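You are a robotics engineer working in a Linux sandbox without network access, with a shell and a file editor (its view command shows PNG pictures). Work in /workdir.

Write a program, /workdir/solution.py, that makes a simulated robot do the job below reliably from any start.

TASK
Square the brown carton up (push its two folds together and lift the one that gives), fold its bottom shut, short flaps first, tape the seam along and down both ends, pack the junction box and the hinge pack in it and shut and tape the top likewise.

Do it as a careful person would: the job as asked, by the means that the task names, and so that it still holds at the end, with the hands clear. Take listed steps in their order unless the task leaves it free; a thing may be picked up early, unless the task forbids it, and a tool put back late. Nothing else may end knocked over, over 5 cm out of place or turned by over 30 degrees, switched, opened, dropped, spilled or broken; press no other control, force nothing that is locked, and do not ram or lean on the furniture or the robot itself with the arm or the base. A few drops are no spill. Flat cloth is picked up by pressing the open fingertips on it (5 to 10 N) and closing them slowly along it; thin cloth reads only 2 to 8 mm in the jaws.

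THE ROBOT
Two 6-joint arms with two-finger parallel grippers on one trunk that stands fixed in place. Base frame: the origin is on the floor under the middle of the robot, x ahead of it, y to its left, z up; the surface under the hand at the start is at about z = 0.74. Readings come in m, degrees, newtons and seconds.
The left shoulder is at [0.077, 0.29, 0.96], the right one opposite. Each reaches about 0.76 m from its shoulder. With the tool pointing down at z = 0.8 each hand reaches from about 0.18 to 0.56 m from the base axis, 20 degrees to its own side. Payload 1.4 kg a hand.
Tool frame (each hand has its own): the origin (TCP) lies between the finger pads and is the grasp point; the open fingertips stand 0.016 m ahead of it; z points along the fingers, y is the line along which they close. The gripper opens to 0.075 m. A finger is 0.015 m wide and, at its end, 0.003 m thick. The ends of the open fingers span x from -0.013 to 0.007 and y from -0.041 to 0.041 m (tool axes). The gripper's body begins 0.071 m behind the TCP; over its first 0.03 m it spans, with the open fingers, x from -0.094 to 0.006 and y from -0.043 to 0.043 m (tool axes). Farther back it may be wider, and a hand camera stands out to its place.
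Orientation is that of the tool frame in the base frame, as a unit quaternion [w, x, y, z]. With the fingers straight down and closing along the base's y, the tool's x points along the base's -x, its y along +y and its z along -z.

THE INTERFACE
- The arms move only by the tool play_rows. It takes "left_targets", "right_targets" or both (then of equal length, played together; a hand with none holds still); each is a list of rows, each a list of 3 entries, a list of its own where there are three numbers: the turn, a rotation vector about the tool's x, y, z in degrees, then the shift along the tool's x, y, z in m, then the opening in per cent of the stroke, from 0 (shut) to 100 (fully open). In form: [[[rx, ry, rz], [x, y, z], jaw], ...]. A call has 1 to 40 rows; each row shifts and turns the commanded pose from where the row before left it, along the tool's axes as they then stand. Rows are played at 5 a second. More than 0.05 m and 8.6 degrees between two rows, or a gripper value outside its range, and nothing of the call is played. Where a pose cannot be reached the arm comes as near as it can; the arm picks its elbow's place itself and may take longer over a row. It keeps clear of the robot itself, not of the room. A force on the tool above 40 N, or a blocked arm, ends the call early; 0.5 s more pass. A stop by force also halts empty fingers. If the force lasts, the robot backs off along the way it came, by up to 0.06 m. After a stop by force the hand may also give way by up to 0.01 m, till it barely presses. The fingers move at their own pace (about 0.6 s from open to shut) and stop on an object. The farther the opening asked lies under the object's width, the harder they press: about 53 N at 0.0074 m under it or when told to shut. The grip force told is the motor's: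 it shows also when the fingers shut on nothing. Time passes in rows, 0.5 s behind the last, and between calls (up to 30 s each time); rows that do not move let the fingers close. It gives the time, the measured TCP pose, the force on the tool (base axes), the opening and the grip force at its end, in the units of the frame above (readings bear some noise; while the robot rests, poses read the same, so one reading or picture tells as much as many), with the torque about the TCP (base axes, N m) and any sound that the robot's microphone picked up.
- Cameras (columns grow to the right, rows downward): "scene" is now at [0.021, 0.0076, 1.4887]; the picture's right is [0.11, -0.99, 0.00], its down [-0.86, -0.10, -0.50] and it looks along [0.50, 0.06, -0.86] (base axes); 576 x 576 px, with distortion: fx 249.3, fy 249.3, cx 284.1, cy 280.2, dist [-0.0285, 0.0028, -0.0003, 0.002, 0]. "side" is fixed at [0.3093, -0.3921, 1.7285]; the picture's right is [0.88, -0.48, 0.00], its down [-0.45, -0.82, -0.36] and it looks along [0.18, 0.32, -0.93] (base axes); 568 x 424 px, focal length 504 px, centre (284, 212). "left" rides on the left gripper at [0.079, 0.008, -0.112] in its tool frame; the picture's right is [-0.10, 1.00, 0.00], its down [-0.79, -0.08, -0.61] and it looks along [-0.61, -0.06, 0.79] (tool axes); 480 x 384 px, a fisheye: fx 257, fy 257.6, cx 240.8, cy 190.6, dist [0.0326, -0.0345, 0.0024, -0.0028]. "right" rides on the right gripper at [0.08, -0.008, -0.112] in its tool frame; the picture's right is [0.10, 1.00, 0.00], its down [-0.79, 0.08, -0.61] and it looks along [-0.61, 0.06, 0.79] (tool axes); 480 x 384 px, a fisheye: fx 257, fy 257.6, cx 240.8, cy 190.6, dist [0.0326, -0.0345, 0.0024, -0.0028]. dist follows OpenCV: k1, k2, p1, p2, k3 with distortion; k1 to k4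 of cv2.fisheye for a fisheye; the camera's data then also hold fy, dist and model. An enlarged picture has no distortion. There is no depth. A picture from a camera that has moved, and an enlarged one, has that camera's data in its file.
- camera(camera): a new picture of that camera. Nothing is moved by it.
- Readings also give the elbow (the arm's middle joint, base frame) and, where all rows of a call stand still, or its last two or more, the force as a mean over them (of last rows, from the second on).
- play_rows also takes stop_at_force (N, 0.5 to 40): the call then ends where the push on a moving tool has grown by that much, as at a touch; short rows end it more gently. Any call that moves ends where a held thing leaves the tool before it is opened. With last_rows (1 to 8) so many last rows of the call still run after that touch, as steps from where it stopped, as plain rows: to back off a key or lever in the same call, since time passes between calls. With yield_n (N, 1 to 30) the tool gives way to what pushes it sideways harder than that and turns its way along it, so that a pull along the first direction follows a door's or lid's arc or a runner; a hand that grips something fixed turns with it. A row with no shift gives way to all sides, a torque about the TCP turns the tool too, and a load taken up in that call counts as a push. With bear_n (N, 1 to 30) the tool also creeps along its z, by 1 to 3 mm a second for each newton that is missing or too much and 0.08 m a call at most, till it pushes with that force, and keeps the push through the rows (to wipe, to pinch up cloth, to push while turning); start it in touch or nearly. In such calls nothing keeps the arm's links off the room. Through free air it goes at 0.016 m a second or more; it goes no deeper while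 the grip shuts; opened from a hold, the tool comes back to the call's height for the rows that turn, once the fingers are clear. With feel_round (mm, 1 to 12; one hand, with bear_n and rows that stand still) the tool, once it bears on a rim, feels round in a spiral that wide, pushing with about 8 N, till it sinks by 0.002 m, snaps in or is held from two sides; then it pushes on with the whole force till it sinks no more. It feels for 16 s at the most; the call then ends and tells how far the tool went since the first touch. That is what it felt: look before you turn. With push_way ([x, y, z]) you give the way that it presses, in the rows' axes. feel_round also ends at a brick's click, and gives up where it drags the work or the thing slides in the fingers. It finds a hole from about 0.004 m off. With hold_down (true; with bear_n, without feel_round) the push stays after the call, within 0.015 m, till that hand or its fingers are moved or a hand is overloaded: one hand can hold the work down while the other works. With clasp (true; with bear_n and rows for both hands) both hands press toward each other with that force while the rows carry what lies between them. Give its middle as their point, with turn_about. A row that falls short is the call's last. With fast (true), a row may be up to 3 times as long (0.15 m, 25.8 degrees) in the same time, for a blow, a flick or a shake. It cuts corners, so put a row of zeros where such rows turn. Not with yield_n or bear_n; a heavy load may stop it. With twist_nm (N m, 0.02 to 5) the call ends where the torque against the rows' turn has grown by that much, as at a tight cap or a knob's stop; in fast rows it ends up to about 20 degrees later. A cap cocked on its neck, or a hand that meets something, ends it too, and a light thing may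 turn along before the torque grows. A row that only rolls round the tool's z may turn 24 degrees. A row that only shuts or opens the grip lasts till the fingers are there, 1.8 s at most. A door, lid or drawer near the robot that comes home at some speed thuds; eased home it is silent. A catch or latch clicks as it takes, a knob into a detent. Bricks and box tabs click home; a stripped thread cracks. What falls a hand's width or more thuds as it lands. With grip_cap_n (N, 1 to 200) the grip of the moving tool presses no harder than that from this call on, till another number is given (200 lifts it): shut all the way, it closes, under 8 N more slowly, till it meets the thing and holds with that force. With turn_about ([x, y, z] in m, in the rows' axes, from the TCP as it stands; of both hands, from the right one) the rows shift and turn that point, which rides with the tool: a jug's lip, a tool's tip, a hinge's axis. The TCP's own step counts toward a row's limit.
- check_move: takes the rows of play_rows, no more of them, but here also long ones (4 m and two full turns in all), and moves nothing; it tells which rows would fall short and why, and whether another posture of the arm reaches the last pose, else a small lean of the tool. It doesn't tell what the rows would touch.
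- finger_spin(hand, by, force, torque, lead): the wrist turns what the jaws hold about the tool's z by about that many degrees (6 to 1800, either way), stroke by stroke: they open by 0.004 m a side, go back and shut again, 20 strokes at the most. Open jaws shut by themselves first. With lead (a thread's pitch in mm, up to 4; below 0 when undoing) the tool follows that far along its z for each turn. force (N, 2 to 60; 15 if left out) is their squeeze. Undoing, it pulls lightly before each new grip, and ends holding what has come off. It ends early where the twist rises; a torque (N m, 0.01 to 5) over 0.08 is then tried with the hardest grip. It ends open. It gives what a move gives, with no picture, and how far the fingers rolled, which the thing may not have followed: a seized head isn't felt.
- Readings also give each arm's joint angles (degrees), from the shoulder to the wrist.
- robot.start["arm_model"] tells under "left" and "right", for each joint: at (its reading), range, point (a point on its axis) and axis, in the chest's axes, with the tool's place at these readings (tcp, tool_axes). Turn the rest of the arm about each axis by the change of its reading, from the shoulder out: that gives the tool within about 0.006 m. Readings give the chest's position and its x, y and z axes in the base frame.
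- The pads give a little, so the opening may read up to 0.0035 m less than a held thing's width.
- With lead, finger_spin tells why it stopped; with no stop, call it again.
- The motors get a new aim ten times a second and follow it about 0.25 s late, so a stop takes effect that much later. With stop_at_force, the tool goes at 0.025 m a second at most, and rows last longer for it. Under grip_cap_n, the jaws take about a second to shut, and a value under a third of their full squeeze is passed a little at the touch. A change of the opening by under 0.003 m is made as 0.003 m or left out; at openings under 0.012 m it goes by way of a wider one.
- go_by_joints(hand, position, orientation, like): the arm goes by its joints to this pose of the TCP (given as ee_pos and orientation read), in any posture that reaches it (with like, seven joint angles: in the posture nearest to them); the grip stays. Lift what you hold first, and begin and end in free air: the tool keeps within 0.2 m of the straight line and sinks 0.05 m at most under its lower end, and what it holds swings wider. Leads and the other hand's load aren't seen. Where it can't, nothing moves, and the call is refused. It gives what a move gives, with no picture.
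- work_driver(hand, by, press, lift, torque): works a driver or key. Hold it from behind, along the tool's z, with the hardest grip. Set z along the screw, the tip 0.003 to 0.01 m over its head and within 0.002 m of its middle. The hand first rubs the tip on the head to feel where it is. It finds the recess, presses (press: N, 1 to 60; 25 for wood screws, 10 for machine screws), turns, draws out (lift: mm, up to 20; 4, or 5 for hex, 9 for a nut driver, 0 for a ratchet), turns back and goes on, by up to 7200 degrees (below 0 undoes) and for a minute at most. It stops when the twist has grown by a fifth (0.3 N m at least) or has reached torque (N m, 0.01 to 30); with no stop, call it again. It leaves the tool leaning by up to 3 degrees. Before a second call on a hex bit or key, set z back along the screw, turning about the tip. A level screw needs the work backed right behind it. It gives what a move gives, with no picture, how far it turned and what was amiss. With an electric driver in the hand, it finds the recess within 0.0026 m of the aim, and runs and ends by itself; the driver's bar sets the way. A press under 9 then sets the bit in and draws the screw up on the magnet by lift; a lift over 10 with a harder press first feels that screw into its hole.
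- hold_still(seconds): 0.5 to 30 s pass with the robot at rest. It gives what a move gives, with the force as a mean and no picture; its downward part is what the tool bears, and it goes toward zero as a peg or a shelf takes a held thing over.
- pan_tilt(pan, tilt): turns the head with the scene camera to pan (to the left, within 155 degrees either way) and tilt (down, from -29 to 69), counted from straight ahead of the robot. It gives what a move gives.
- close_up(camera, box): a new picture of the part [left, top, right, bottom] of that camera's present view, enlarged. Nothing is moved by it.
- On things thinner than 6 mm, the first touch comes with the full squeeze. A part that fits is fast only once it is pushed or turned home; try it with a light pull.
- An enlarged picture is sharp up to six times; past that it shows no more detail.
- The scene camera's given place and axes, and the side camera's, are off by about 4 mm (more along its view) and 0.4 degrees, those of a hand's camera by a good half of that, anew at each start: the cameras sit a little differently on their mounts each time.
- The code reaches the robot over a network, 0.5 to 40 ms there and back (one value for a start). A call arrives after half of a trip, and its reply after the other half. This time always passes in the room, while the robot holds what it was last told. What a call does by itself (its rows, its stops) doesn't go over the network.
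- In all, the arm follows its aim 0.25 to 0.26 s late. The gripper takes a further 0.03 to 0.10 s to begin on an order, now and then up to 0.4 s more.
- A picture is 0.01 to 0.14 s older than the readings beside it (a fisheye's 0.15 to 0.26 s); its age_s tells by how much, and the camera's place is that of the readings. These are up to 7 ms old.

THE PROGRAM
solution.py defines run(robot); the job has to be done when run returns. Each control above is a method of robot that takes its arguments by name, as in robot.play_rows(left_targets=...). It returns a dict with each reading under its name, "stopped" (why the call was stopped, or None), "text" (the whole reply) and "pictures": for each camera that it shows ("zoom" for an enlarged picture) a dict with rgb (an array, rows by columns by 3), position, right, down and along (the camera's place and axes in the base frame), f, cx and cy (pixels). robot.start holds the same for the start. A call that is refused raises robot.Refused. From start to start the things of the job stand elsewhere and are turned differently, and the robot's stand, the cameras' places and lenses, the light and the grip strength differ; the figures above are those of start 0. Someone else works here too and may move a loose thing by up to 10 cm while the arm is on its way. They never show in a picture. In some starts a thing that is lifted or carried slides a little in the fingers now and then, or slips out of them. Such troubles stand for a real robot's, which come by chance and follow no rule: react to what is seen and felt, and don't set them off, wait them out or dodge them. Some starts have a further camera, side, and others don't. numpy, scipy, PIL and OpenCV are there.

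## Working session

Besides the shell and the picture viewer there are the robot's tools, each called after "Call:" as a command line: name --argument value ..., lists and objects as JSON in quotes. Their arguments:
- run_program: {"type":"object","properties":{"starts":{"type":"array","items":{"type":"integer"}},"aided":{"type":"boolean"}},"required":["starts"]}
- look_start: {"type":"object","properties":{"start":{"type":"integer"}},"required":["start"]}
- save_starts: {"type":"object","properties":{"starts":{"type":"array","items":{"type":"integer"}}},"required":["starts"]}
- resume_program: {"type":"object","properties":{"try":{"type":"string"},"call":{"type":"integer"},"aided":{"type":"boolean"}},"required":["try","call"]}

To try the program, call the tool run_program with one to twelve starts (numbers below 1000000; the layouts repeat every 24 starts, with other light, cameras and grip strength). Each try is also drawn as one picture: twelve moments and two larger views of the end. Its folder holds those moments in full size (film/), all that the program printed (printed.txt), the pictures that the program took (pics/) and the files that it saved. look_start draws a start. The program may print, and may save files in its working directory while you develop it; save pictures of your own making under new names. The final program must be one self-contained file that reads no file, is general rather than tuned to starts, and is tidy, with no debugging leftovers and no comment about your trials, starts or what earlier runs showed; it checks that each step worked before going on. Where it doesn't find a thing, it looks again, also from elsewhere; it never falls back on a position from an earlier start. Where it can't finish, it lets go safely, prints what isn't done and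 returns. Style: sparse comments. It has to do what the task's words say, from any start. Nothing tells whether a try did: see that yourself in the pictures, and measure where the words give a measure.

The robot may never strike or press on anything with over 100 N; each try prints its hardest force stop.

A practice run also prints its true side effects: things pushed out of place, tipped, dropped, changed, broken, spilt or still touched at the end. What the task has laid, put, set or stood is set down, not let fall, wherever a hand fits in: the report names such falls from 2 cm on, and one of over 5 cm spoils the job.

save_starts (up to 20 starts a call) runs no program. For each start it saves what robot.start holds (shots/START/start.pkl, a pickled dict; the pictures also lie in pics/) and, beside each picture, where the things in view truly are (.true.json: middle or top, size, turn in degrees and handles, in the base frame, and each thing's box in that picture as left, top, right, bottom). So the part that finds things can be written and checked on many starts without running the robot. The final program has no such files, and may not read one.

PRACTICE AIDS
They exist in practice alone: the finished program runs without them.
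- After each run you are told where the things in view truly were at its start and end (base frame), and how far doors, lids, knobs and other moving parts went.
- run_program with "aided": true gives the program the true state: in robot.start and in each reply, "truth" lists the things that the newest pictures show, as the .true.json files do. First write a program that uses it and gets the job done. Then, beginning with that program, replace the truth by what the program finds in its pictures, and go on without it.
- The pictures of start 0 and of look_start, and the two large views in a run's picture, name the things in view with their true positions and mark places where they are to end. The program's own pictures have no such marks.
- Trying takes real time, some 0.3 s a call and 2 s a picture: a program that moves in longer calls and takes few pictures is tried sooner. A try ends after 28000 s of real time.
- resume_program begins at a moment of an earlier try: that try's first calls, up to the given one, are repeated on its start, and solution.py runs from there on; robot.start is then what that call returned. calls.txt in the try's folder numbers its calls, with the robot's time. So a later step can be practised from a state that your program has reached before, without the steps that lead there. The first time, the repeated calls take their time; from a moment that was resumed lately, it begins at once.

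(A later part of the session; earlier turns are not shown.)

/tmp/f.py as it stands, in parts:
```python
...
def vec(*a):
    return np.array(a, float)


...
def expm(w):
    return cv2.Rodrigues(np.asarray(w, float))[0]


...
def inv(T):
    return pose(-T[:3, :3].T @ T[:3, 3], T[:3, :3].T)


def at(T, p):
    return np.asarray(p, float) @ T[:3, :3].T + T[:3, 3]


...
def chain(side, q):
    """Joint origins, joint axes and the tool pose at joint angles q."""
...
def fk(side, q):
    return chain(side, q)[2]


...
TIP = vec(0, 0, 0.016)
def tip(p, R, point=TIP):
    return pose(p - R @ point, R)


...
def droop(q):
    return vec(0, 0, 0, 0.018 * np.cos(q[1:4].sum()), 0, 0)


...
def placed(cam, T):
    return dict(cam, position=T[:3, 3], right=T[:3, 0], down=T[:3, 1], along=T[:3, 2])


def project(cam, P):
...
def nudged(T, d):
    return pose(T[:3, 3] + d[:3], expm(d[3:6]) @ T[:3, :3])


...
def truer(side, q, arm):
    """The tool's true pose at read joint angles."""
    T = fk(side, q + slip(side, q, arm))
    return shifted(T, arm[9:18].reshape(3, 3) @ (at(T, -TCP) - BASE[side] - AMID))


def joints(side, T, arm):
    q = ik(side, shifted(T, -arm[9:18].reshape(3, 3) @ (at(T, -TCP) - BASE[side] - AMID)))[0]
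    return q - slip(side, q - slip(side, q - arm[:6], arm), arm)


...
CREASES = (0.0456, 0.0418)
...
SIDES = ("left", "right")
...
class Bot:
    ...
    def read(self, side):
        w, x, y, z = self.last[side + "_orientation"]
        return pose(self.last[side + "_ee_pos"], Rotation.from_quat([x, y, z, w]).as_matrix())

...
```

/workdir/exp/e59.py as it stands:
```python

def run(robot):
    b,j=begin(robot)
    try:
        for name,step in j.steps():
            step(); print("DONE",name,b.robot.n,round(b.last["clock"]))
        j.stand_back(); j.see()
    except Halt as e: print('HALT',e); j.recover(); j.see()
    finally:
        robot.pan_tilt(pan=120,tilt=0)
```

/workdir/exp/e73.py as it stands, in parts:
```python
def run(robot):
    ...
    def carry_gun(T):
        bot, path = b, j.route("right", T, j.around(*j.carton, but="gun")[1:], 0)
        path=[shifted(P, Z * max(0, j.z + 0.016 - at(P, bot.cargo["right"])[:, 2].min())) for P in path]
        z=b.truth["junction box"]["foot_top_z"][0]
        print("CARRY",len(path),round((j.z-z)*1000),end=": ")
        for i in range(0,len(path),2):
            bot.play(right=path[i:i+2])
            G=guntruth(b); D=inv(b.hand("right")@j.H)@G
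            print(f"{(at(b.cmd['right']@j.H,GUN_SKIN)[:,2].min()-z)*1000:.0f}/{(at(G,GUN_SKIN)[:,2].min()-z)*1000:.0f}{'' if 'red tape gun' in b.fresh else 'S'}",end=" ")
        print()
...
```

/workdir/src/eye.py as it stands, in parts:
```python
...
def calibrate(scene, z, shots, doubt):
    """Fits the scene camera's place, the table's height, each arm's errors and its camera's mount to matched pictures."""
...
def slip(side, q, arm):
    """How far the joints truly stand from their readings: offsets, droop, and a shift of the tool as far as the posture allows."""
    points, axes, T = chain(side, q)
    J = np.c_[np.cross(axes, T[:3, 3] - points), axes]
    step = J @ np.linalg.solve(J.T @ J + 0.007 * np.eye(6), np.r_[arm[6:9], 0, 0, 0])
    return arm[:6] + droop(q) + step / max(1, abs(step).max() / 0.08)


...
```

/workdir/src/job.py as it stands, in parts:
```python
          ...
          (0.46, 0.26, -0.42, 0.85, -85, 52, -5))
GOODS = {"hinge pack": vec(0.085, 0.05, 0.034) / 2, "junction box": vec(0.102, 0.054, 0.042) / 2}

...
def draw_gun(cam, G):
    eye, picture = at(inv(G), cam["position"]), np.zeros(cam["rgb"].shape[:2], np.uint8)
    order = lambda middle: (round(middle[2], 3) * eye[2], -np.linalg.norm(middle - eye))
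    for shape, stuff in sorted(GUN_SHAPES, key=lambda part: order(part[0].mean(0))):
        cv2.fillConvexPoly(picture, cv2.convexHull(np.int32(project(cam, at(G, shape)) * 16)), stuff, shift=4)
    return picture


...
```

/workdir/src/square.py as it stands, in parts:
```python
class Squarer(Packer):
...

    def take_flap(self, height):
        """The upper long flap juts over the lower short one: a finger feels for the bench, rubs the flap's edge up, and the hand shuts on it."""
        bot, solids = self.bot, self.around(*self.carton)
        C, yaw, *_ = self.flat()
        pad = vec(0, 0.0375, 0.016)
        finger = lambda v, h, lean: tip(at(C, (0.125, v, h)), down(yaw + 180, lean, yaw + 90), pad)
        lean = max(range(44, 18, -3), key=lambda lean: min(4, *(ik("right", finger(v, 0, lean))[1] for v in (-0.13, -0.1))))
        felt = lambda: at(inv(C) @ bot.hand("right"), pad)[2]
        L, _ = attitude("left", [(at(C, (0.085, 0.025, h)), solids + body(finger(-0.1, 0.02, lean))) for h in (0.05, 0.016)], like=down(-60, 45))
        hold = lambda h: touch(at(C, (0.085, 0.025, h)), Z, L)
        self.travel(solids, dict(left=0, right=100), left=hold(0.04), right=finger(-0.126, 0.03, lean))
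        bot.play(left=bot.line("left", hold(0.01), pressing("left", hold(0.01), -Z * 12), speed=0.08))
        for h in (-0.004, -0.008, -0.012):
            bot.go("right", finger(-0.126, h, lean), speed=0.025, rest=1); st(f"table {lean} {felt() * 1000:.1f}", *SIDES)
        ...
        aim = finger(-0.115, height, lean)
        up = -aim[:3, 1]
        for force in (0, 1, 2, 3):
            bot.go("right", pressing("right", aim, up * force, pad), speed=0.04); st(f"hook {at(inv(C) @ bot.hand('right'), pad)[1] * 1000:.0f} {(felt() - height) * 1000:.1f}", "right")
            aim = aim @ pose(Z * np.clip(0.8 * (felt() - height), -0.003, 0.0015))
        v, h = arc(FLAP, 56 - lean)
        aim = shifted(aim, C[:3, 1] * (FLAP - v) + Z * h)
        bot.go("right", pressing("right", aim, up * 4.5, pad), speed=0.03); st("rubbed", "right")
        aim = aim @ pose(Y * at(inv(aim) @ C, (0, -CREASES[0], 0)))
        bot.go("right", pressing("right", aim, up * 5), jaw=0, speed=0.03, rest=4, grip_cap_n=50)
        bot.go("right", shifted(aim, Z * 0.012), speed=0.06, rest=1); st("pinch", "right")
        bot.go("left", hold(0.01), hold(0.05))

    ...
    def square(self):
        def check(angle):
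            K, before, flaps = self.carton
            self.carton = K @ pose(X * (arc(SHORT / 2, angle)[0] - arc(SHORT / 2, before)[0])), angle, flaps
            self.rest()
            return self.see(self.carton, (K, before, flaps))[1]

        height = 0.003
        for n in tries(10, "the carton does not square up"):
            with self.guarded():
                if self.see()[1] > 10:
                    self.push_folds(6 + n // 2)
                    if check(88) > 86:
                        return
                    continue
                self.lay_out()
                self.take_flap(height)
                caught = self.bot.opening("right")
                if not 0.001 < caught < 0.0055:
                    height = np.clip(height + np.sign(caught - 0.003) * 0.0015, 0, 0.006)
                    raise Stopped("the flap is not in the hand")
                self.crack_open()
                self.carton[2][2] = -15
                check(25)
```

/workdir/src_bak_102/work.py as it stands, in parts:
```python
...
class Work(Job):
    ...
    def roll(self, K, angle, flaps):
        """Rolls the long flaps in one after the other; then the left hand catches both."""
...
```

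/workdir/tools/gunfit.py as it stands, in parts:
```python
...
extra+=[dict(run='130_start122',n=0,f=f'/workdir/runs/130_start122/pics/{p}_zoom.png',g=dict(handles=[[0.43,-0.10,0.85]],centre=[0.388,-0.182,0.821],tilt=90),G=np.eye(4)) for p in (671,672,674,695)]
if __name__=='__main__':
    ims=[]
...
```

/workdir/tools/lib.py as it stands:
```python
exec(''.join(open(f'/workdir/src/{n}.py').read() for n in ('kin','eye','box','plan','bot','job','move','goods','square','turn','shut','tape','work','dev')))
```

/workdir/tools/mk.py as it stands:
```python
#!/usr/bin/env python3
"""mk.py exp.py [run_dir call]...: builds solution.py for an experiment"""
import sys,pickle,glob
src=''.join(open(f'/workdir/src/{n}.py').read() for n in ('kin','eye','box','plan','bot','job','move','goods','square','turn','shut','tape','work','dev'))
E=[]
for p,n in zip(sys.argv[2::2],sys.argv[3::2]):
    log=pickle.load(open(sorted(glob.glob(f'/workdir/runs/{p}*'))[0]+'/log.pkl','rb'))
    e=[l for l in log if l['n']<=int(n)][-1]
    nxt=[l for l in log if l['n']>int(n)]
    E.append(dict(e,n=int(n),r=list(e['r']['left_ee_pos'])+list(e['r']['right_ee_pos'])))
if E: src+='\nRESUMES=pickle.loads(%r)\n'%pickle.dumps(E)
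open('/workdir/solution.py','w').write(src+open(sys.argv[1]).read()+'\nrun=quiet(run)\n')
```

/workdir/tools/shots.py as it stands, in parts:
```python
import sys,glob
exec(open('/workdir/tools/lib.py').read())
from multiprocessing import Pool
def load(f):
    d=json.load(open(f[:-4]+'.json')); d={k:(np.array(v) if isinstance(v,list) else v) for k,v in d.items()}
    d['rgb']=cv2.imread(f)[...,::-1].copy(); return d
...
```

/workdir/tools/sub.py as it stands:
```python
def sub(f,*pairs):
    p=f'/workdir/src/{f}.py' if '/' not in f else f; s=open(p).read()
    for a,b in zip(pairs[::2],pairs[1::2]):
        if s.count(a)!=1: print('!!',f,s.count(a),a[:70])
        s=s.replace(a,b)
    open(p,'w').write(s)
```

```bash
cd /workdir && cat > tools/calib.py <<'E'
import sys,glob
exec(open('/workdir/tools/lib.py').read())
from multiprocessing import Pool
np.set_printoptions(precision=1)
MODE=['hard',0.08]
def slip(side, q, arm):
    points, axes, T = chain(side, q)
    J = np.c_[np.cross(axes, T[:3, 3] - points), axes]
    step = J @ np.linalg.solve(J.T @ J + 0.007 * np.eye(6), np.r_[arm[6:9], 0, 0, 0])
    m=abs(step).max()/MODE[1]
    return arm[:6] + droop(q) + step / (max(1,m) if MODE[0]=='hard' else np.hypot(1,m) if MODE[0]=='soft' else (1+m**4)**.25)
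def calib(scene, z, shots, doubt, N=5, search=True, verbose=False):
    arms = [np.r_[vec(0.01, 0.01, 0.015), k * vec(0.05, 0.04, 0.05), [0.009 * k] * 3, [0.005 * k] * 9, [0.002] * 3, [0.004] * 3] for k in doubt]
    spread = np.r_[[0.004] * 3, [0.007] * 3, 0.01, *arms, ([0.0008] * 3 + [0.003] * 3) * len(shots)]
    def errors(x, side, q, mount, cam, points, pixels):
        eye, some = scene["position"] + x[:3], slice(None, None, len(points) // 30 + 1)
        ray = (points[some] - scene["position"]) @ expm(x[3:6]).T
        T = nudged(truer(side, q, x[7:]), x[31:]) @ nudged(mount, x[25:])
        return (project(placed(cam, T), eye + ray * (z + x[6] - eye[2]) / ray[:, 2:]) - pixels[some]).ravel() / 0.35
    x = np.zeros(len(spread))
    owns=[np.r_[:7, 7 + 24 * SIDES.index(shot[0]) + np.arange(24), 55 + 6 * i + np.arange(6)] for i, shot in enumerate(shots)]
    data=lambda x: sum(18*(np.hypot(1,errors(x[m],*s)/3)-1).sum() for m,s in zip(owns,shots))
    cost=lambda x: ((x/spread)**2).sum()+data(x)
    for n in range(N):
        H, g = np.diag(spread ** -2), x / spread ** 2
        for mine, shot in zip(owns,shots):
            r = errors(x[mine], *shot)
            J = np.array([errors(x[mine] + d, *shot) - r for d in np.eye(len(mine)) * 1e-6]) / 1e-6
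            weighed = J / np.hypot(1, r / 3 * (n > 1))
            H[np.ix_(mine, mine)] += weighed @ J.T
            g[mine] += weighed @ r
        if search: x=min((x-np.linalg.solve(H+np.diag(spread**-2)*k,g) for k in (0,3,30,300,3000)),key=cost)
        else: x=x-np.linalg.solve(H,g)
        if verbose: print(n,round(data(x)),round(((x/spread)[:55]**2).sum()),round(((x/spread)[55:]**2).sum()),x[:7]*1000,x[37:41]*1000)
    return x,(round(data(x)),round(((x/spread)[:55]**2).sum()),round(((x/spread)[55:]**2).sum()))
if __name__=='__main__':
  for f in sys.argv[1:]:
    d=pickle.load(open(f'/workdir/cal/{f}.pkl','rb')); tz=d['truth']['junction box']['foot_top_z'][0]; print(f,np.round(d['doubt'],1),tz)
    for mode in (('hard',0.08),('hard',0.11),('hard',0.15),('hard',9),('soft',0.12),('soft',0.2),('four',0.09),('four',0.12)):
        MODE[:]=mode
        x,c=calib(d['scene'],0.74,d['shots'],d['doubt'],8,verbose=mode==('hard',0.08))
        print(mode,c,sum(c),'dz %.1f'%((0.74+x[6]-tz)*1000),x[:6]*1000,np.degrees(x[31:37]),x[37:41]*1000)
E
time python3 tools/calib.py 143_start123 134_start3 126_start99
```

```text
143_start123 [1.3 3.3] 0.747
0 45100 55 65 [ 0.7  2.7  3.2 -6.1  8.6  0.3  3.4] [ 38.8 -11.7 -17.7 -82.6]
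1 1028 49 100 [-4.8  5.   3.8 -2.9  6.5 -5.2  8.8] [ 38.5  -9.  -16.5 -82.3]
2 609 49 120 [-5.3  5.7  3.2 -3.   5.  -5.4  9.1] [ 38.   -6.8 -15.3 -80.5]
3 506 49 134 [-5.6  6.1  2.9 -3.1  4.4 -5.6  9.3] [ 37.   -5.9 -14.6 -79.7]
4 453 49 145 [-5.8  6.3  2.8 -3.1  4.  -5.7  9.5] [ 35.9  -5.4 -13.9 -79.1]
5 421 49 153 [-5.9  6.5  2.7 -3.2  3.8 -5.8  9.6] [ 34.9  -5.  -13.2 -78.5]
6 400 48 160 [-5.9  6.6  2.6 -3.2  3.7 -5.9  9.7] [ 33.8  -4.7 -12.6 -78. ]
7 386 48 165 [-6.   6.6  2.6 -3.2  3.5 -5.9  9.8] [ 32.8  -4.4 -12.  -77.5]
('hard', 0.08) (386, 48, 165) 599 dz 2.8 [-6.   6.6  2.6 -3.2  3.5 -5.9] [-0.2 -0.2 -0.7 11.1 -2.1 -1.3] [ 32.8  -4.4 -12.  -77.5]
('hard', 0.11) (390, 45, 163) 598 dz 0.6 [-2.5  6.   1.4 -3.3  3.6 -2.7] [ 0.  -0.6 -0.9 11.6 -2.1 -1.3] [ 35.1  -4.7 -14.4 -74. ]
('hard', 0.15) (312, 57, 201) 570 dz -4.2 [-0.2  4.5 -2.6 -3.6  2.8  1. ] [-0.  -1.2 -2.  13.4 -2.1 -1.6] [ 39.2  -4.7 -26.8 -79. ]
('hard', 9) (313, 43, 219) 575 dz -0.3 [ 0.5  5.8 -0.5 -3.8  2.6  1.3] [-0.1 -0.6 -0.9 11.8 -2.1 -1.7] [ 40.1  -2.1 -14.5 -68.7]
('soft', 0.12) (344, 45, 182) 571 dz 1.8 [-3.6  6.7  1.5 -3.3  3.1 -3.5] [-0.2 -0.4 -0.6 11.1 -2.1 -1.4] [ 53.9  -4.1 -17.7 -71.9]
('soft', 0.2) (342, 42, 183) 567 dz 1.0 [-0.7  7.   0.9 -3.5  2.9 -0.4] [-0.1 -0.5 -0.5 11.2 -2.2 -1.5] [ 47.1  -1.6 -13.4 -67.2]
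('four', 0.09) (306, 40, 202) 548 dz 3.9 [-5.5  5.8  2.4 -3.2  2.7 -5. ] [-0.3 -0.2 -0.4 10.8 -2.1 -1.5] [ 41.7  -3.4  -9.4 -68. ]
('four', 0.12) (343, 43, 182) 568 dz 1.6 [-2.7  6.9  1.4 -3.3  3.  -2.5] [-0.1 -0.4 -0.6 11.2 -2.2 -1.5] [ 41.3  -2.4 -13.2 -70.5]
134_start3 [1.4 3.2] 0.733
0 42623 30 13 [ -1.1   1.    3.3 -11.2   3.5   2.   -9.7] [ 37.5  -6.4  -8.9 -54.1]
1 2057 43 65 [-6.3  3.3  6.1 -7.9  5.  -2.7 -2.2] [ 38.4  -1.6  -3.2 -64.3]
2 1054 46 91 [-6.4  3.8  5.  -7.5  3.9 -2.6 -3.4] [ 36.8  -0.5  -6.9 -69.6]
3 747 47 112 [-6.8  4.3  5.  -7.5  3.1 -2.9 -2.5] [ 36.1   0.8  -4.3 -68.1]
4 577 48 127 [-7.3  4.8  4.9 -7.4  2.5 -3.3 -2.1] [ 35.    1.6  -3.6 -67.6]
5 537 48 138 [-7.4  4.8  4.7 -7.3  2.2 -3.4 -2.5] [ 33.8   1.1  -4.5 -68. ]
6 485 48 148 [-7.6  5.   4.7 -7.3  1.8 -3.6 -2. ] [ 32.8   1.8  -3.4 -67.2]
7 472 48 154 [-7.7  5.   4.5 -7.3  1.7 -3.7 -2.2] [ 31.7   1.4  -3.9 -67.4]
('hard', 0.08) (472, 48, 154) 674 dz 4.8 [-7.7  5.   4.5 -7.3  1.7 -3.7] [-0.3  0.2 -0.3 10.2 -2.2 -1.4] [ 31.7   1.4  -3.9 -67.4]
('hard', 0.11) (400, 36, 184) 620 dz 4.5 [-4.5  3.4  4.1 -7.4  1.  -0.4] [-0.2 -0.1 -0.  10.2 -2.2 -1.5] [ 38.4   0.2  -4.  -56.8]
('hard', 0.15) (393, 49, 247) 689 dz 0.3 [-3.4  3.6  1.2 -7.9  0.9  1.3] [-0.2 -0.4 -1.  11.6 -2.2 -1.5] [ 35.2  -0.5 -13.6 -73. ]
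('hard', 9) (393, 49, 247) 689 dz 0.3 [-3.4  3.6  1.2 -7.9  0.9  1.3] [-0.2 -0.4 -1.  11.6 -2.2 -1.5] [ 35.2  -0.5 -13.6 -73. ]
('soft', 0.12) (387, 42, 207) 636 dz 4.8 [-4.9  4.2  3.8 -7.4  1.  -1. ] [-0.3 -0.1 -0.3 10.4 -2.2 -1.5] [ 59.8   2.1  -7.4 -62.1]
('soft', 0.2) (405, 43, 210) 658 dz 3.6 [-2.2  5.3  3.3 -7.8  0.9  1.8] [-0.1 -0.3 -0.4 10.8 -2.2 -1.5] [ 47.    2.5  -8.1 -64.4]
('four', 0.09) (410, 47, 178) 635 dz 5.0 [-6.6  5.1  4.2 -7.4  1.2 -2.8] [-0.4  0.1 -0.2 10.2 -2.2 -1.4] [ 64.    4.1  -6.8 -62.9]
('four', 0.12) (410, 46, 211) 667 dz 2.1 [-4.6  5.   2.6 -7.7  1.1 -0.4] [-0.2 -0.3 -0.5 11.  -2.2 -1.4] [ 40.9   0.7 -11.4 -68.9]
126_start99 [1.  3.3] 0.731
0 34484 33 13 [ -2.5   2.6   3.3   0.1   8.7   2.1 -11.1] [ 35.5  -7.1  -8.4 -54.9]
1 2104 48 58 [-6.9  6.   6.8  2.2 10.6 -3.4 -4.1] [ 36.6  -1.5  -2.8 -65.7]
2 1025 51 81 [-7.1  6.7  5.7  2.2  9.7 -3.2 -5.5] [ 35.2  -0.6  -6.7 -71.5]
3 907 51 84 [-7.2  6.6  5.9  1.9  9.6 -3.5 -5. ] [ 35.4  -1.   -4.8 -69.8]
4 585 53 103 [-7.7  7.6  5.8  1.9  8.9 -3.9 -4.6] [ 34.4   0.9  -3.8 -69.8]
5 493 54 118 [-8.   8.2  5.7  1.9  8.3 -4.3 -4.2] [ 33.4   1.8  -3.1 -69. ]
6 458 54 128 [-8.1  8.4  5.4  1.8  8.1 -4.5 -4.6] [ 32.2   1.3  -4.2 -69.2]
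7 410 54 137 [-8.3  8.7  5.5  1.7  7.8 -4.8 -4.1] [ 31.3   2.   -3.  -68.3]
('hard', 0.08) (410, 54, 137) 601 dz 4.9 [-8.3  8.7  5.5  1.7  7.8 -4.8] [-0.3  0.2 -0.1 10.  -2.2 -1.1] [ 31.3   2.   -3.  -68.3]
('hard', 0.11) (332, 51, 210) 593 dz 1.3 [-5.2  7.   2.9  1.2  7.1 -1.6] [-0.1 -0.5 -0.5 11.2 -2.1 -1.1] [ 37.   -2.2 -11.9 -68.9]
('hard', 0.15) (321, 54, 238) 613 dz 1.1 [-4.   7.2  2.2  0.8  6.7  0. ] [-0.2 -0.5 -0.8 11.6 -2.2 -1.3] [ 35.8  -0.7 -12.7 -73.2]
('hard', 9) (321, 54, 238) 613 dz 1.1 [-4.   7.2  2.2  0.8  6.7  0. ] [-0.2 -0.5 -0.8 11.6 -2.2 -1.3] [ 35.8  -0.7 -12.7 -73.2]
('soft', 0.12) (335, 54, 202) 591 dz 2.3 [-6.6  8.2  3.5  1.2  7.1 -2.9] [-0.2 -0.3 -0.4 10.9 -2.2 -1.1] [ 51.3  -0.6 -14.5 -70.9]
('soft', 0.2) (329, 50, 204) 583 dz 3.2 [-3.4  8.6  3.8  1.1  6.8  0.3] [-0.1 -0.4 -0.3 10.9 -2.2 -1.2] [ 46.4   1.5  -8.8 -66. ]
('four', 0.09) (391, 56, 141) 588 dz 4.7 [-7.3  8.7  5.3  1.7  7.7 -3.8] [-0.3  0.1 -0.1 10.1 -2.2 -1.1] [ 70.1   3.8  -6.6 -65. ]
('four', 0.12) (335, 52, 204) 591 dz 2.0 [-5.5  8.1  3.2  1.1  7.  -1.8] [-0.2 -0.4 -0.4 11.  -2.2 -1.1] [ 41.4  -0.3 -11.8 -69.5]
real	0m48.548s
user	0m48.577s
sys	0m0.063s
```

```bash
cd /workdir && cat > tools/calib2.py <<'E'
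src=open('/workdir/tools/calib.py').read().split("if __name__")[0].replace("m=abs(step).max()/MODE[1]","m=abs(step).max()/max(MODE[1],MODE[2]*np.linalg.norm(arm[6:9]))")
exec(src)
def one(f):
    d=pickle.load(open(f,'rb')); tz=d['truth']['junction box']['foot_top_z'][0]; out=f"{f[13:-4]:14} L{int(f.split('start')[1][:-4])%24:2}"
    for mode in (('hard',0.08,0),('hard',0.08,4)):
        MODE[:]=mode
        x,c=calib(d['scene'],0.74,d['shots'],d['doubt'],5,search=False)
        out+=f" | {c[0]:5} {c[1]:3} {c[2]:3} dz {(0.74+x[6]-tz)*1000:5.1f} sh {np.linalg.norm(x[13:16])*1000:3.0f} {np.linalg.norm(x[37:40])*1000:3.0f}"
    return out
fs=sorted(glob.glob('/workdir/cal/*.pkl'),key=lambda f:int(f.split('start')[1][:-4])%24)
with Pool(2) as p: print('\n'.join(p.map(one,fs)))
E
time OMP_NUM_THREADS=1 python3 tools/calib2.py
```

```text
126_start96    L 0 |   306  19 274 dz   0.2 sh  11   7 |   306  19 274 dz   0.2 sh  11   7
143_start120   L 0 |   230  25 277 dz  -3.6 sh  11  10 |   230  25 277 dz  -3.6 sh  11  10
134_start1     L 1 |   214  41 177 dz  -4.3 sh  15   8 |   214  41 177 dz  -4.3 sh  15   8
126_start97    L 1 |   258  33 198 dz   1.7 sh   9   3 |   258  33 198 dz   1.7 sh   9   3
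135_start145   L 1 |   195  27 228 dz  -3.6 sh  17   6 |   195  27 228 dz  -3.6 sh  17   6
126_start98    L 2 |   274  30 227 dz  -9.5 sh  17  12 |   274  30 227 dz  -9.5 sh  17  12
143_start123   L 3 | 55513  38 177 dz   2.9 sh   4   5 |   313  43 219 dz  -0.3 sh   9  43
134_start3     L 3 | 22594  50 208 dz   0.8 sh   9  38 |   393  49 247 dz   0.3 sh  10  38
123_start75    L 3 | 18481  59 178 dz  -0.8 sh  10  36 |   306  59 223 dz  -0.6 sh  10  38
126_start99    L 3 | 17680  57 189 dz   0.8 sh   8  36 |   321  54 238 dz   1.1 sh   9  38
126_start100   L 4 |   265  29 176 dz  -3.8 sh  14   8 |   265  29 176 dz  -3.8 sh  14   8
135_start148   L 4 |   225  26 188 dz  -4.2 sh  11   8 |   225  26 188 dz  -4.2 sh  11   8
143_start124   L 4 |   299  43 258 dz  -3.0 sh  18  10 |   299  43 258 dz  -3.0 sh  18  10
126_start101   L 5 |   255  24 203 dz  -9.8 sh  15   8 |   255  24 203 dz  -9.8 sh  15   8
126_start102   L 6 |   232  54 245 dz  -2.6 sh  28   7 |   225  51 248 dz  -7.2 sh  27  10
143_start126   L 6 |   305  36 266 dz  -7.1 sh  24   9 |   203  36 268 dz  -7.2 sh  24   9
134_start6     L 6 |   209  30 175 dz  -6.5 sh  21  10 |   206  30 175 dz  -6.6 sh  21  10
135_start150   L 6 |   185  26 170 dz  -3.0 sh  18   8 |   185  26 170 dz  -3.0 sh  18   8
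126_start103   L 7 |   241  44 267 dz  -4.6 sh  10  17 |   241  44 267 dz  -4.6 sh  10  17
126_start104   L 8 |   244  39 193 dz   1.4 sh  13   6 |   244  39 193 dz   1.4 sh  13   6
143_start128   L 8 |   211  28 192 dz  -0.5 sh  15   6 |   211  28 192 dz  -0.5 sh  15   6
126_start105   L 9 |   258  28 193 dz  -0.3 sh   8   6 |   258  28 193 dz  -0.3 sh   8   6
126_start106   L10 |   263  45 294 dz  -3.7 sh  10   7 |   263  45 294 dz  -3.7 sh  10   7
134_start10    L10 |   287  27 189 dz  -8.7 sh  13  12 |   287  27 189 dz  -8.7 sh  13  12
135_start154   L10 |   308  29 228 dz  -4.6 sh  11   7 |   308  29 228 dz  -4.6 sh  11   7
126_start107   L11 |   288  19 150 dz  -6.4 sh  11   8 |   288  19 150 dz  -6.4 sh  11   8
143_start131   L11 |   298  28 278 dz  -8.2 sh  15   8 |   298  28 278 dz  -8.2 sh  15   8
135_start132   L12 |   269  29 266 dz  -4.2 sh  14  18 |   269  29 266 dz  -4.2 sh  14  18
127_start108   L12 |   194  29 140 dz  -4.1 sh  13  18 |   194  29 140 dz  -4.1 sh  13  18
127_start109   L13 |   255  32 215 dz  -1.1 sh   9   4 |   255  32 215 dz  -1.1 sh   9   4
143_start133   L13 |   249  18 178 dz  -3.8 sh  10   6 |   249  18 178 dz  -3.8 sh  10   6
135_start133   L13 |   244  19 159 dz  -4.3 sh  11   7 |   244  19 159 dz  -4.3 sh  11   7
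134_start13    L13 |   234  26 149 dz  -9.0 sh  14  11 |   234  26 149 dz  -9.0 sh  14  11
134_start14    L14 |   183  21 127 dz  -2.3 sh   7   3 |   183  21 127 dz  -2.3 sh   7   3
127_start110   L14 |   315  34 251 dz  -6.9 sh  17   8 |   315  34 251 dz  -6.9 sh  17   8
135_start134   L14 |   286  21 306 dz  -3.5 sh  13   4 |   286  21 306 dz  -3.5 sh  13   4
127_start111   L15 |   312  32 272 dz  -3.9 sh  13  11 |   312  32 272 dz  -3.9 sh  13  11
135_start135   L15 |   291  35 313 dz   1.8 sh  10   7 |   291  35 313 dz   1.8 sh  10   7
135_start136   L16 |   161  25 142 dz   2.6 sh   8   9 |   161  25 142 dz   2.6 sh   8   9
127_start112   L16 |   161  20 190 dz  -1.9 sh  10  14 |   161  20 190 dz  -1.9 sh  10  14
127_start113   L17 |   234  26 346 dz   2.5 sh  11   1 |   234  26 346 dz   2.5 sh  11   1
134_start17    L17 |   216  25 225 dz  -2.6 sh  11   8 |   216  25 225 dz  -2.6 sh  11   8
135_start137   L17 |   217  24 246 dz  -1.3 sh  13   7 |   217  24 246 dz  -1.3 sh  13   7
135_start138   L18 |   289  39 236 dz  -5.5 sh  13  13 |   289  39 236 dz  -5.5 sh  13  13
127_start114   L18 |   222  24 146 dz  -3.5 sh   8   9 |   222  24 146 dz  -3.5 sh   8   9
127_start115   L19 |   243  28 332 dz   1.6 sh  10   3 |   243  28 332 dz   1.6 sh  10   3
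143_start140   L20 |   238  28 218 dz  -4.0 sh  15   8 |   238  28 218 dz  -4.0 sh  15   8
127_start116   L20 |   211  25 181 dz   0.8 sh   8   7 |   211  25 181 dz   0.8 sh   8   7
135_start140   L20 |   253  24 211 dz  -3.6 sh  14   7 |   253  24 211 dz  -3.6 sh  14   7
134_start21    L21 |   272  34 187 dz  -1.4 sh  14   7 |   272  34 187 dz  -1.4 sh  14   7
127_start117   L21 |   251  29 316 dz  -0.4 sh  12   4 |   251  29 316 dz  -0.4 sh  12   4
127_start118   L22 |   303  45 170 dz  -5.5 sh  22  10 |   880  36 163 dz  -4.8 sh  20   9
127_start119   L23 |   304  36 253 dz  -3.8 sh  18  12 |   304  36 253 dz  -3.8 sh  18  12
real	1m6.360s
user	2m2.915s
sys	0m0.122s
```

```bash
cd /workdir && python3 - <<'E'
exec(open('tools/sub.py').read())
sub('/workdir/src/eye.py',"""    x = np.zeros(len(spread))
    for n in range(5):
        H, g = np.diag(spread ** -2), x / spread ** 2
""","""    x, fits = np.zeros(len(spread)), []
    for n in range(8):
        H, g, cost = np.diag(spread ** -2), x / spread ** 2, ((x / spread) ** 2).sum()
""","""            g[mine] += weighed @ r
        x -= np.linalg.solve(H, g)
""","""            g[mine] += weighed @ r
            cost += 18 * (np.hypot(1, r / 3) - 1).sum()
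        fits.append((cost, x))
        x = x - np.linalg.solve(H, g)
    x = min(fits, key=lambda fit: fit[0])[1]; print("costs", [round(fit[0]) for fit in fits[1:]], end=" ")
""","step / max(1, abs(step).max() / 0.08)","step / max(1, abs(step).max() / max(0.08, 4 * np.linalg.norm(arm[6:9])))")
E
cat > tools/calib2.py <<'E'
import glob,io,contextlib
exec(open('/workdir/tools/lib.py').read())
from multiprocessing import Pool
def one(f):
    d=pickle.load(open(f,'rb')); tz=d['truth']['junction box']['foot_top_z'][0]; out=f"{f[13:-4]:14} L{int(f.split('start')[1][:-4])%24:2}"
    with contextlib.redirect_stdout(io.StringIO()) as s: sc,z,e=calibrate(d['scene'],0.74,d['shots'],d['doubt'])
    return out+f" {s.getvalue()} dz {(z-tz)*1000:5.1f} sh {np.linalg.norm(e['left'][6:9])*1000:3.0f} {np.linalg.norm(e['right'][6:9])*1000:3.0f}"
fs=sorted(glob.glob('/workdir/cal/*.pkl'),key=lambda f:int(f.split('start')[1][:-4])%24)
fs=[f for f in fs if int(f.split('start')[1][:-4])%24 in (3,6,22,12,23,7)]
with Pool(2) as p: print('\n'.join(p.map(one,fs)))
E
time OMP_NUM_THREADS=1 python3 tools/calib2.py
```

```text
143_start123   L 3 costs [11585, 599, 576, 576, 576, 576, 576]  dz  -0.3 sh   9  43
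134_start3     L 3 costs [13249, 721, 690, 689, 689, 689, 689]  dz   0.3 sh  10  38
123_start75    L 3 costs [13429, 604, 588, 588, 588, 588, 588]  dz  -0.6 sh  10  38
126_start99    L 3 costs [11272, 627, 613, 613, 613, 613, 613]  dz   1.1 sh   9  38
126_start102   L 6 costs [2194, 524, 524, 524, 524, 524, 524]  dz  -7.2 sh  27  10
143_start126   L 6 costs [2149, 508, 507, 507, 507, 507, 507]  dz  -7.2 sh  24   9
134_start6     L 6 costs [1505, 411, 411, 411, 411, 411, 411]  dz  -6.6 sh  21  10
135_start150   L 6 costs [1598, 380, 380, 380, 380, 380, 380]  dz  -3.0 sh  18   8
126_start103   L 7 costs [2022, 1084, 553, 553, 553, 553, 553]  dz  -4.6 sh  10  17
135_start132   L12 costs [1399, 564, 564, 564, 564, 564, 564]  dz  -4.2 sh  14  18
127_start108   L12 costs [1064, 364, 363, 363, 363, 363, 363]  dz  -4.1 sh  13  18
127_start118   L22 costs [1065, 2152, 1179, 1056, 1078, 1065, 1078]  dz  -0.9 sh  13   7
127_start119   L23 costs [1514, 593, 593, 593, 593, 593, 593]  dz  -3.8 sh  18  12
real	0m14.505s
user	0m25.355s
sys	0m0.113s
```

```bash
cd /workdir && python3 - <<'E'
exec(open('tools/sub.py').read())
sub('/workdir/src/eye.py',"step / max(1, abs(step).max() / max(0.08, 4 * np.linalg.norm(arm[6:9])))","step / np.linalg.norm([1, *step / np.linalg.norm([0.075, *3.5 * arm[6:9]])], 8)","for n in range(8):\n        H, g, cost","for n in range(6):\n        H, g, cost")
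E
sed -i 's/^fs=\[f for f in fs if.*$//' tools/calib2.py; time OMP_NUM_THREADS=1 python3 tools/calib2.py
```

```text
126_start96    L 0 costs [1679, 599, 599, 599, 599]  dz   0.4 sh  11   6
143_start120   L 0 costs [2068, 532, 532, 532, 532]  dz  -3.5 sh  11  10
134_start1     L 1 costs [839, 433, 432, 432, 432]  dz  -4.3 sh  15   8
126_start97    L 1 costs [724, 489, 489, 489, 489]  dz   1.7 sh   9   3
135_start145   L 1 costs [981, 450, 450, 450, 450]  dz  -3.3 sh  17   6
126_start98    L 2 costs [4172, 532, 532, 532, 532]  dz  -9.4 sh  17  12
143_start123   L 3 costs [11740, 619, 1429, 619, 666]  dz   3.5 sh   9  50
134_start3     L 3 costs [14629, 697, 799, 891, 750]  dz  -1.6 sh  11  40
123_start75    L 3 costs [14433, 598, 679, 672, 596]  dz   3.2 sh   8  47
126_start99    L 3 costs [12343, 640, 1003, 594, 591]  dz   6.4 sh   9  48
126_start100   L 4 costs [1820, 470, 470, 470, 470]  dz  -3.7 sh  14   8
135_start148   L 4 costs [1070, 440, 440, 440, 440]  dz  -4.1 sh  11   8
143_start124   L 4 costs [1064, 601, 600, 600, 600]  dz  -2.8 sh  18  10
126_start101   L 5 costs [1939, 483, 483, 483, 483]  dz  -9.4 sh  15   8
126_start102   L 6 costs [2350, 524, 524, 524, 524]  dz  -7.0 sh  28  10
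143_start126   L 6 costs [2181, 508, 508, 508, 508]  dz  -6.5 sh  24   9
134_start6     L 6 costs [1527, 411, 411, 411, 411]  dz  -6.1 sh  21   9
135_start150   L 6 costs [1614, 380, 380, 380, 380]  dz  -2.9 sh  18   8
126_start103   L 7 costs [2031, 564, 554, 553, 553]  dz  -4.2 sh  10  15
126_start104   L 8 costs [2726, 476, 476, 476, 476]  dz   1.5 sh  13   6
143_start128   L 8 costs [2140, 432, 431, 431, 431]  dz  -0.3 sh  15   5
126_start105   L 9 costs [649, 480, 479, 479, 479]  dz  -0.3 sh   8   6
126_start106   L10 costs [884, 602, 602, 602, 602]  dz  -3.7 sh  10   7
134_start10    L10 costs [810, 504, 503, 503, 503]  dz  -8.7 sh  13  12
135_start154   L10 costs [697, 566, 565, 565, 565]  dz  -4.6 sh  11   7
126_start107   L11 costs [935, 457, 456, 456, 456]  dz  -6.4 sh  11   8
143_start131   L11 costs [1971, 605, 605, 605, 605]  dz  -8.0 sh  15   8
135_start132   L12 costs [1413, 565, 564, 564, 564]  dz  -4.0 sh  14  18
127_start108   L12 costs [1064, 364, 363, 363, 363]  dz  -3.9 sh  12  18
127_start109   L13 costs [783, 502, 502, 502, 502]  dz  -1.1 sh   9   4
143_start133   L13 costs [1037, 446, 446, 446, 446]  dz  -3.8 sh  10   6
135_start133   L13 costs [1085, 423, 422, 422, 422]  dz  -4.3 sh  11   7
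134_start13    L13 costs [1773, 409, 408, 408, 408]  dz  -9.0 sh  14  11
134_start14    L14 costs [511, 331, 331, 331, 331]  dz  -2.3 sh   7   3
127_start110   L14 costs [909, 601, 601, 601, 601]  dz  -6.5 sh  16   8
135_start134   L14 costs [795, 615, 614, 614, 614]  dz  -3.4 sh  13   4
127_start111   L15 costs [2381, 617, 616, 616, 616]  dz  -3.9 sh  13  11
135_start135   L15 costs [4050, 641, 639, 639, 639]  dz   1.8 sh  10   7
135_start136   L16 costs [726, 328, 328, 328, 328]  dz   2.6 sh   8   9
127_start112   L16 costs [930, 371, 371, 371, 371]  dz  -1.9 sh  10  14
127_start113   L17 costs [1599, 606, 606, 606, 606]  dz   2.5 sh  11   1
134_start17    L17 costs [2092, 466, 466, 466, 466]  dz  -2.6 sh  11   8
135_start137   L17 costs [1814, 487, 487, 487, 487]  dz  -1.4 sh  13   7
135_start138   L18 costs [1037, 564, 564, 564, 564]  dz  -5.3 sh  13  13
127_start114   L18 costs [685, 392, 392, 392, 392]  dz  -3.4 sh   8   9
127_start115   L19 costs [3744, 603, 602, 602, 602]  dz   1.6 sh  10   3
143_start140   L20 costs [2374, 484, 484, 484, 484]  dz  -3.9 sh  15   8
127_start116   L20 costs [2039, 417, 417, 417, 417]  dz   0.8 sh   8   7
135_start140   L20 costs [2471, 488, 487, 487, 487]  dz  -3.5 sh  14   7
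134_start21    L21 costs [1386, 494, 494, 494, 494]  dz  -1.3 sh  14   8
127_start117   L21 costs [1402, 596, 596, 596, 596]  dz  -0.4 sh  12   4
127_start118   L22 costs [1010, 507, 504, 504, 503]  dz  -3.6 sh  17   8
127_start119   L23 costs [1514, 593, 593, 593, 593]  dz  -3.5 sh  18  12
real	0m39.660s
user	1m13.992s
sys	0m0.103s
```

```bash
cd /workdir && python3 - <<'E'
exec(open('tools/sub.py').read())
sub('/workdir/src/eye.py',"step / np.linalg.norm([1, *step / np.linalg.norm([0.075, *3.5 * arm[6:9]])], 8)","step")
E
OMP_NUM_THREADS=1 python3 tools/calib2.py | grep -E "L( 1| 2| 3| 4| 6| 7|12|22|23) "; grep -n "slip(" src/*.py
```

```text
134_start1     L 1 costs [842, 433, 432, 432, 432]  dz  -4.3 sh  15   8
126_start97    L 1 costs [724, 489, 489, 489, 489]  dz   1.7 sh   9   3
135_start145   L 1 costs [999, 450, 449, 449, 449]  dz  -3.6 sh  17   6
126_start98    L 2 costs [4178, 533, 532, 532, 532]  dz  -9.5 sh  17  12
143_start123   L 3 costs [11585, 599, 576, 576, 576]  dz  -0.3 sh   9  43
134_start3     L 3 costs [13249, 721, 690, 689, 689]  dz   0.3 sh  10  38
123_start75    L 3 costs [13429, 604, 588, 588, 588]  dz  -0.6 sh  10  38
126_start99    L 3 costs [11272, 627, 613, 613, 613]  dz   1.1 sh   9  38
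126_start100   L 4 costs [1830, 470, 470, 470, 470]  dz  -3.8 sh  14   8
135_start148   L 4 costs [1070, 440, 440, 440, 440]  dz  -4.2 sh  11   8
143_start124   L 4 costs [1076, 601, 600, 600, 600]  dz  -3.0 sh  18  10
126_start102   L 6 costs [2194, 524, 524, 524, 524]  dz  -7.2 sh  27  10
143_start126   L 6 costs [2149, 508, 507, 507, 507]  dz  -7.2 sh  24   9
134_start6     L 6 costs [1505, 411, 411, 411, 411]  dz  -6.6 sh  21  10
135_start150   L 6 costs [1598, 380, 380, 380, 380]  dz  -3.0 sh  18   8
126_start103   L 7 costs [1922, 553, 553, 553, 553]  dz  -4.6 sh  10  17
135_start132   L12 costs [1399, 564, 564, 564, 564]  dz  -4.2 sh  14  18
127_start108   L12 costs [1064, 364, 363, 363, 363]  dz  -4.1 sh  13  18
127_start118   L22 costs [883, 502, 501, 501, 501]  dz  -4.9 sh  21   9
127_start119   L23 costs [1514, 593, 593, 593, 593]  dz  -3.8 sh  18  12
src/eye.py:100:    T = fk(side, q + slip(side, q, arm))
src/eye.py:106:    return q - slip(side, q - slip(side, q - arm[:6], arm), arm)
src/eye.py:225:def slip(side, q, arm):
```

```bash
cd /workdir && cat > /tmp/q.py <<'E'
import glob,io,contextlib
exec(open('/workdir/tools/lib.py').read())
np.set_printoptions(precision=1)
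new=slip
def old(side, q, arm):
    points, axes, T = chain(side, q)
    J = np.c_[np.cross(axes, T[:3, 3] - points), axes]
    step = J @ np.linalg.solve(J.T @ J + 0.007 * np.eye(6), np.r_[arm[6:9], 0, 0, 0])
    return arm[:6] + droop(q) + step / max(1, abs(step).max() / 0.08)
for run in ('134_start3','126_start99','126_start102'):
    d=pickle.load(open(f'/workdir/cal/{run}.pkl','rb')); slip=new
    sc,z,e=calibrate(d['scene'],0.74,d['shots'],d['doubt']); print()
    log=pickle.load(open(f'/workdir/runs/{run}/log.pkl','rb'))
    s='left' if '102' in run else 'right'
    rows=[]
    for l in log[20:]:
        T=np.array(l['cmd'][s]); slip=new; q=joints(s,T,e[s]); rt=at(truer(s,q,e[s])-T,TIP)*1000
        slip=old; qo=joints(s,T,d['got'][s]); ro=at(truer(s,qo,d['got'][s])-T,TIP)*1000
        rows.append([np.degrees(q[2]),np.linalg.norm(rt),np.linalg.norm(ro),*(at(fk(s,q)-fk(s,qo),TIP)*1000)])
    rows=np.array(rows)
    for lo in range(-70,90,15):
        m=(rows[:,0]>=lo)&(rows[:,0]<lo+15)
        if m.any(): print(lo,m.sum(),'round trip new/old max',rows[m,1:3].max(0),'diff mean',rows[m,3:].mean(0),'sd',rows[m,3:].std(0))
E
python3 /tmp/q.py
```

```text
costs [13249, 721, 690, 689, 689] 
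-40 1 round trip new/old max [0.2 0.2] diff mean [-7.7  0.8  4. ] sd [0. 0. 0.]
-25 9 round trip new/old max [0.7 0.7] diff mean [-11.3   1.2   5.2] sd [0.6 0.9 0.4]
-10 31 round trip new/old max [1.  1.1] diff mean [-10.8   1.7   4. ] sd [1.3 1.2 0.4]
5 63 round trip new/old max [1.8 2. ] diff mean [-8.4  0.9  3.7] sd [0.9 0.7 0.5]
20 106 round trip new/old max [1.  1.2] diff mean [-8.7  1.   3.5] sd [0.8 0.7 0.2]
35 24 round trip new/old max [0.7 1. ] diff mean [-10.4   1.2   3.7] sd [1.8 0.9 0.6]
50 7 round trip new/old max [1.1 1.5] diff mean [-10.3  -0.6   2.7] sd [2.4 0.8 1. ]
65 19 round trip new/old max [1.2 1.5] diff mean [-7.5 -1.6  1.6] sd [1.5 0.7 0.6]
costs [11272, 627, 613, 613, 613] 
-55 7 round trip new/old max [2.1 1.9] diff mean [-7.5 -1.3  3.6] sd [1.  0.2 1.1]
-40 9 round trip new/old max [1.2 1.2] diff mean [-9.9 -1.5  4.3] sd [0.4 0.2 0.4]
-25 13 round trip new/old max [1. 1.] diff mean [-10.5  -0.7   3.8] sd [1.3 0.6 0.8]
-10 23 round trip new/old max [0.7 0.8] diff mean [-10.8  -0.7   3. ] sd [1.4 0.5 0.8]
5 72 round trip new/old max [1.8 2.2] diff mean [-9.2 -0.7  2.3] sd [1.6 0.4 0.7]
20 217 round trip new/old max [1.1 1.4] diff mean [-9.2 -0.5  2.1] sd [1.4 0.5 0.4]
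35 80 round trip new/old max [1.4 1.6] diff mean [-10.7   0.1   2.7] sd [1.1 0.9 0.6]
50 74 round trip new/old max [1.2 1.6] diff mean [-11.   -0.1   2.8] sd [1.4 1.1 0.8]
65 22 round trip new/old max [1.2 1.7] diff mean [-7.4 -2.7  0.9] sd [1.7 1.4 0.6]
costs [2194, 524, 524, 524, 524] 
-55 3 round trip new/old max [0. 0.] diff mean [-1.7  1.9  4.9] sd [0.7 0.2 0.2]
-40 22 round trip new/old max [0.  0.1] diff mean [-0.3  0.8  4.7] sd [0.8 0.4 0.5]
-25 71 round trip new/old max [0.  0.1] diff mean [0.2 0.4 4.8] sd [0.5 0.5 0.7]
-10 117 round trip new/old max [0.  0.1] diff mean [0.7 0.3 4.6] sd [0.4 0.2 0.3]
5 215 round trip new/old max [0.1 0.1] diff mean [0.4 0.1 4.7] sd [1.  0.6 0.4]
20 16 round trip new/old max [0.1 0. ] diff mean [0.9 0.1 4.5] sd [0.7 0.3 0.8]
35 8 round trip new/old max [0.1 0. ] diff mean [0.5 0.2 5.2] sd [0.5 0.4 0.7]
50 5 round trip new/old max [0.1 0. ] diff mean [-0.1 -0.3  5. ] sd [0.2 0.3 0.2]
```

```bash
cd /workdir && python3 - <<'E'
exec(open('tools/sub.py').read())
sub('/workdir/src/eye.py',"""    x, fits = np.zeros(len(spread)), []
    for n in range(6):
        H, g, cost = np.diag(spread ** -2), x / spread ** 2, ((x / spread) ** 2).sum()
""","""    x = np.zeros(len(spread))
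    for n in range(5):
        H, g = np.diag(spread ** -2), x / spread ** 2
""","""            g[mine] += weighed @ r
            cost += 18 * (np.hypot(1, r / 3) - 1).sum()
        fits.append((cost, x))
        x = x - np.linalg.solve(H, g)
    x = min(fits, key=lambda fit: fit[0])[1]; print("costs", [round(fit[0]) for fit in fits[1:]], end=" ")
""","""            g[mine] += weighed @ r
        x -= np.linalg.solve(H, g)
""","""    step = J @ np.linalg.solve(J.T @ J + 0.007 * np.eye(6), np.r_[arm[6:9], 0, 0, 0])
    return arm[:6] + droop(q) + step
""","""    return arm[:6] + droop(q) + J @ np.linalg.solve(J.T @ J + 0.007 * np.eye(6), np.r_[arm[6:9], 0, 0, 0])
""")
sub('/workdir/src/square.py',"def take_flap(self, height):","def take_flap(self, height, depth):",
"finger = lambda v, h, lean: tip(at(C, (0.125, v, h))","finger = lambda v, h, lean: tip(at(C, (0.125, v + depth, h))",
"at(inv(aim) @ C, (0, -CREASES[0], 0))","at(inv(aim) @ C, (0, depth - CREASES[0], 0))",
"        height = 0.003\n","        height, depths = 0.003, [0, 0, -0.008, 0.006, -0.016]\n",
"self.take_flap(height)","self.take_flap(height, depths[0])",
"""                    height = np.clip(height + np.sign(caught - 0.003) * 0.0015, 0, 0.006)
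""","""                    height, depths = np.clip(height + np.sign(caught - 0.003) * 0.0015, 0, 0.006), np.roll(depths, -1)
""")
E
grep -c "flap is not in the hand" runs/1[2-4]*/out.txt | grep -v ":0"; python3 tools/mk.py exp/e59.py; cp -r src src_bak_144
```

```text
runs/127_start113/out.txt:1
runs/127_start114/out.txt:4
runs/143_start123/out.txt:10
```

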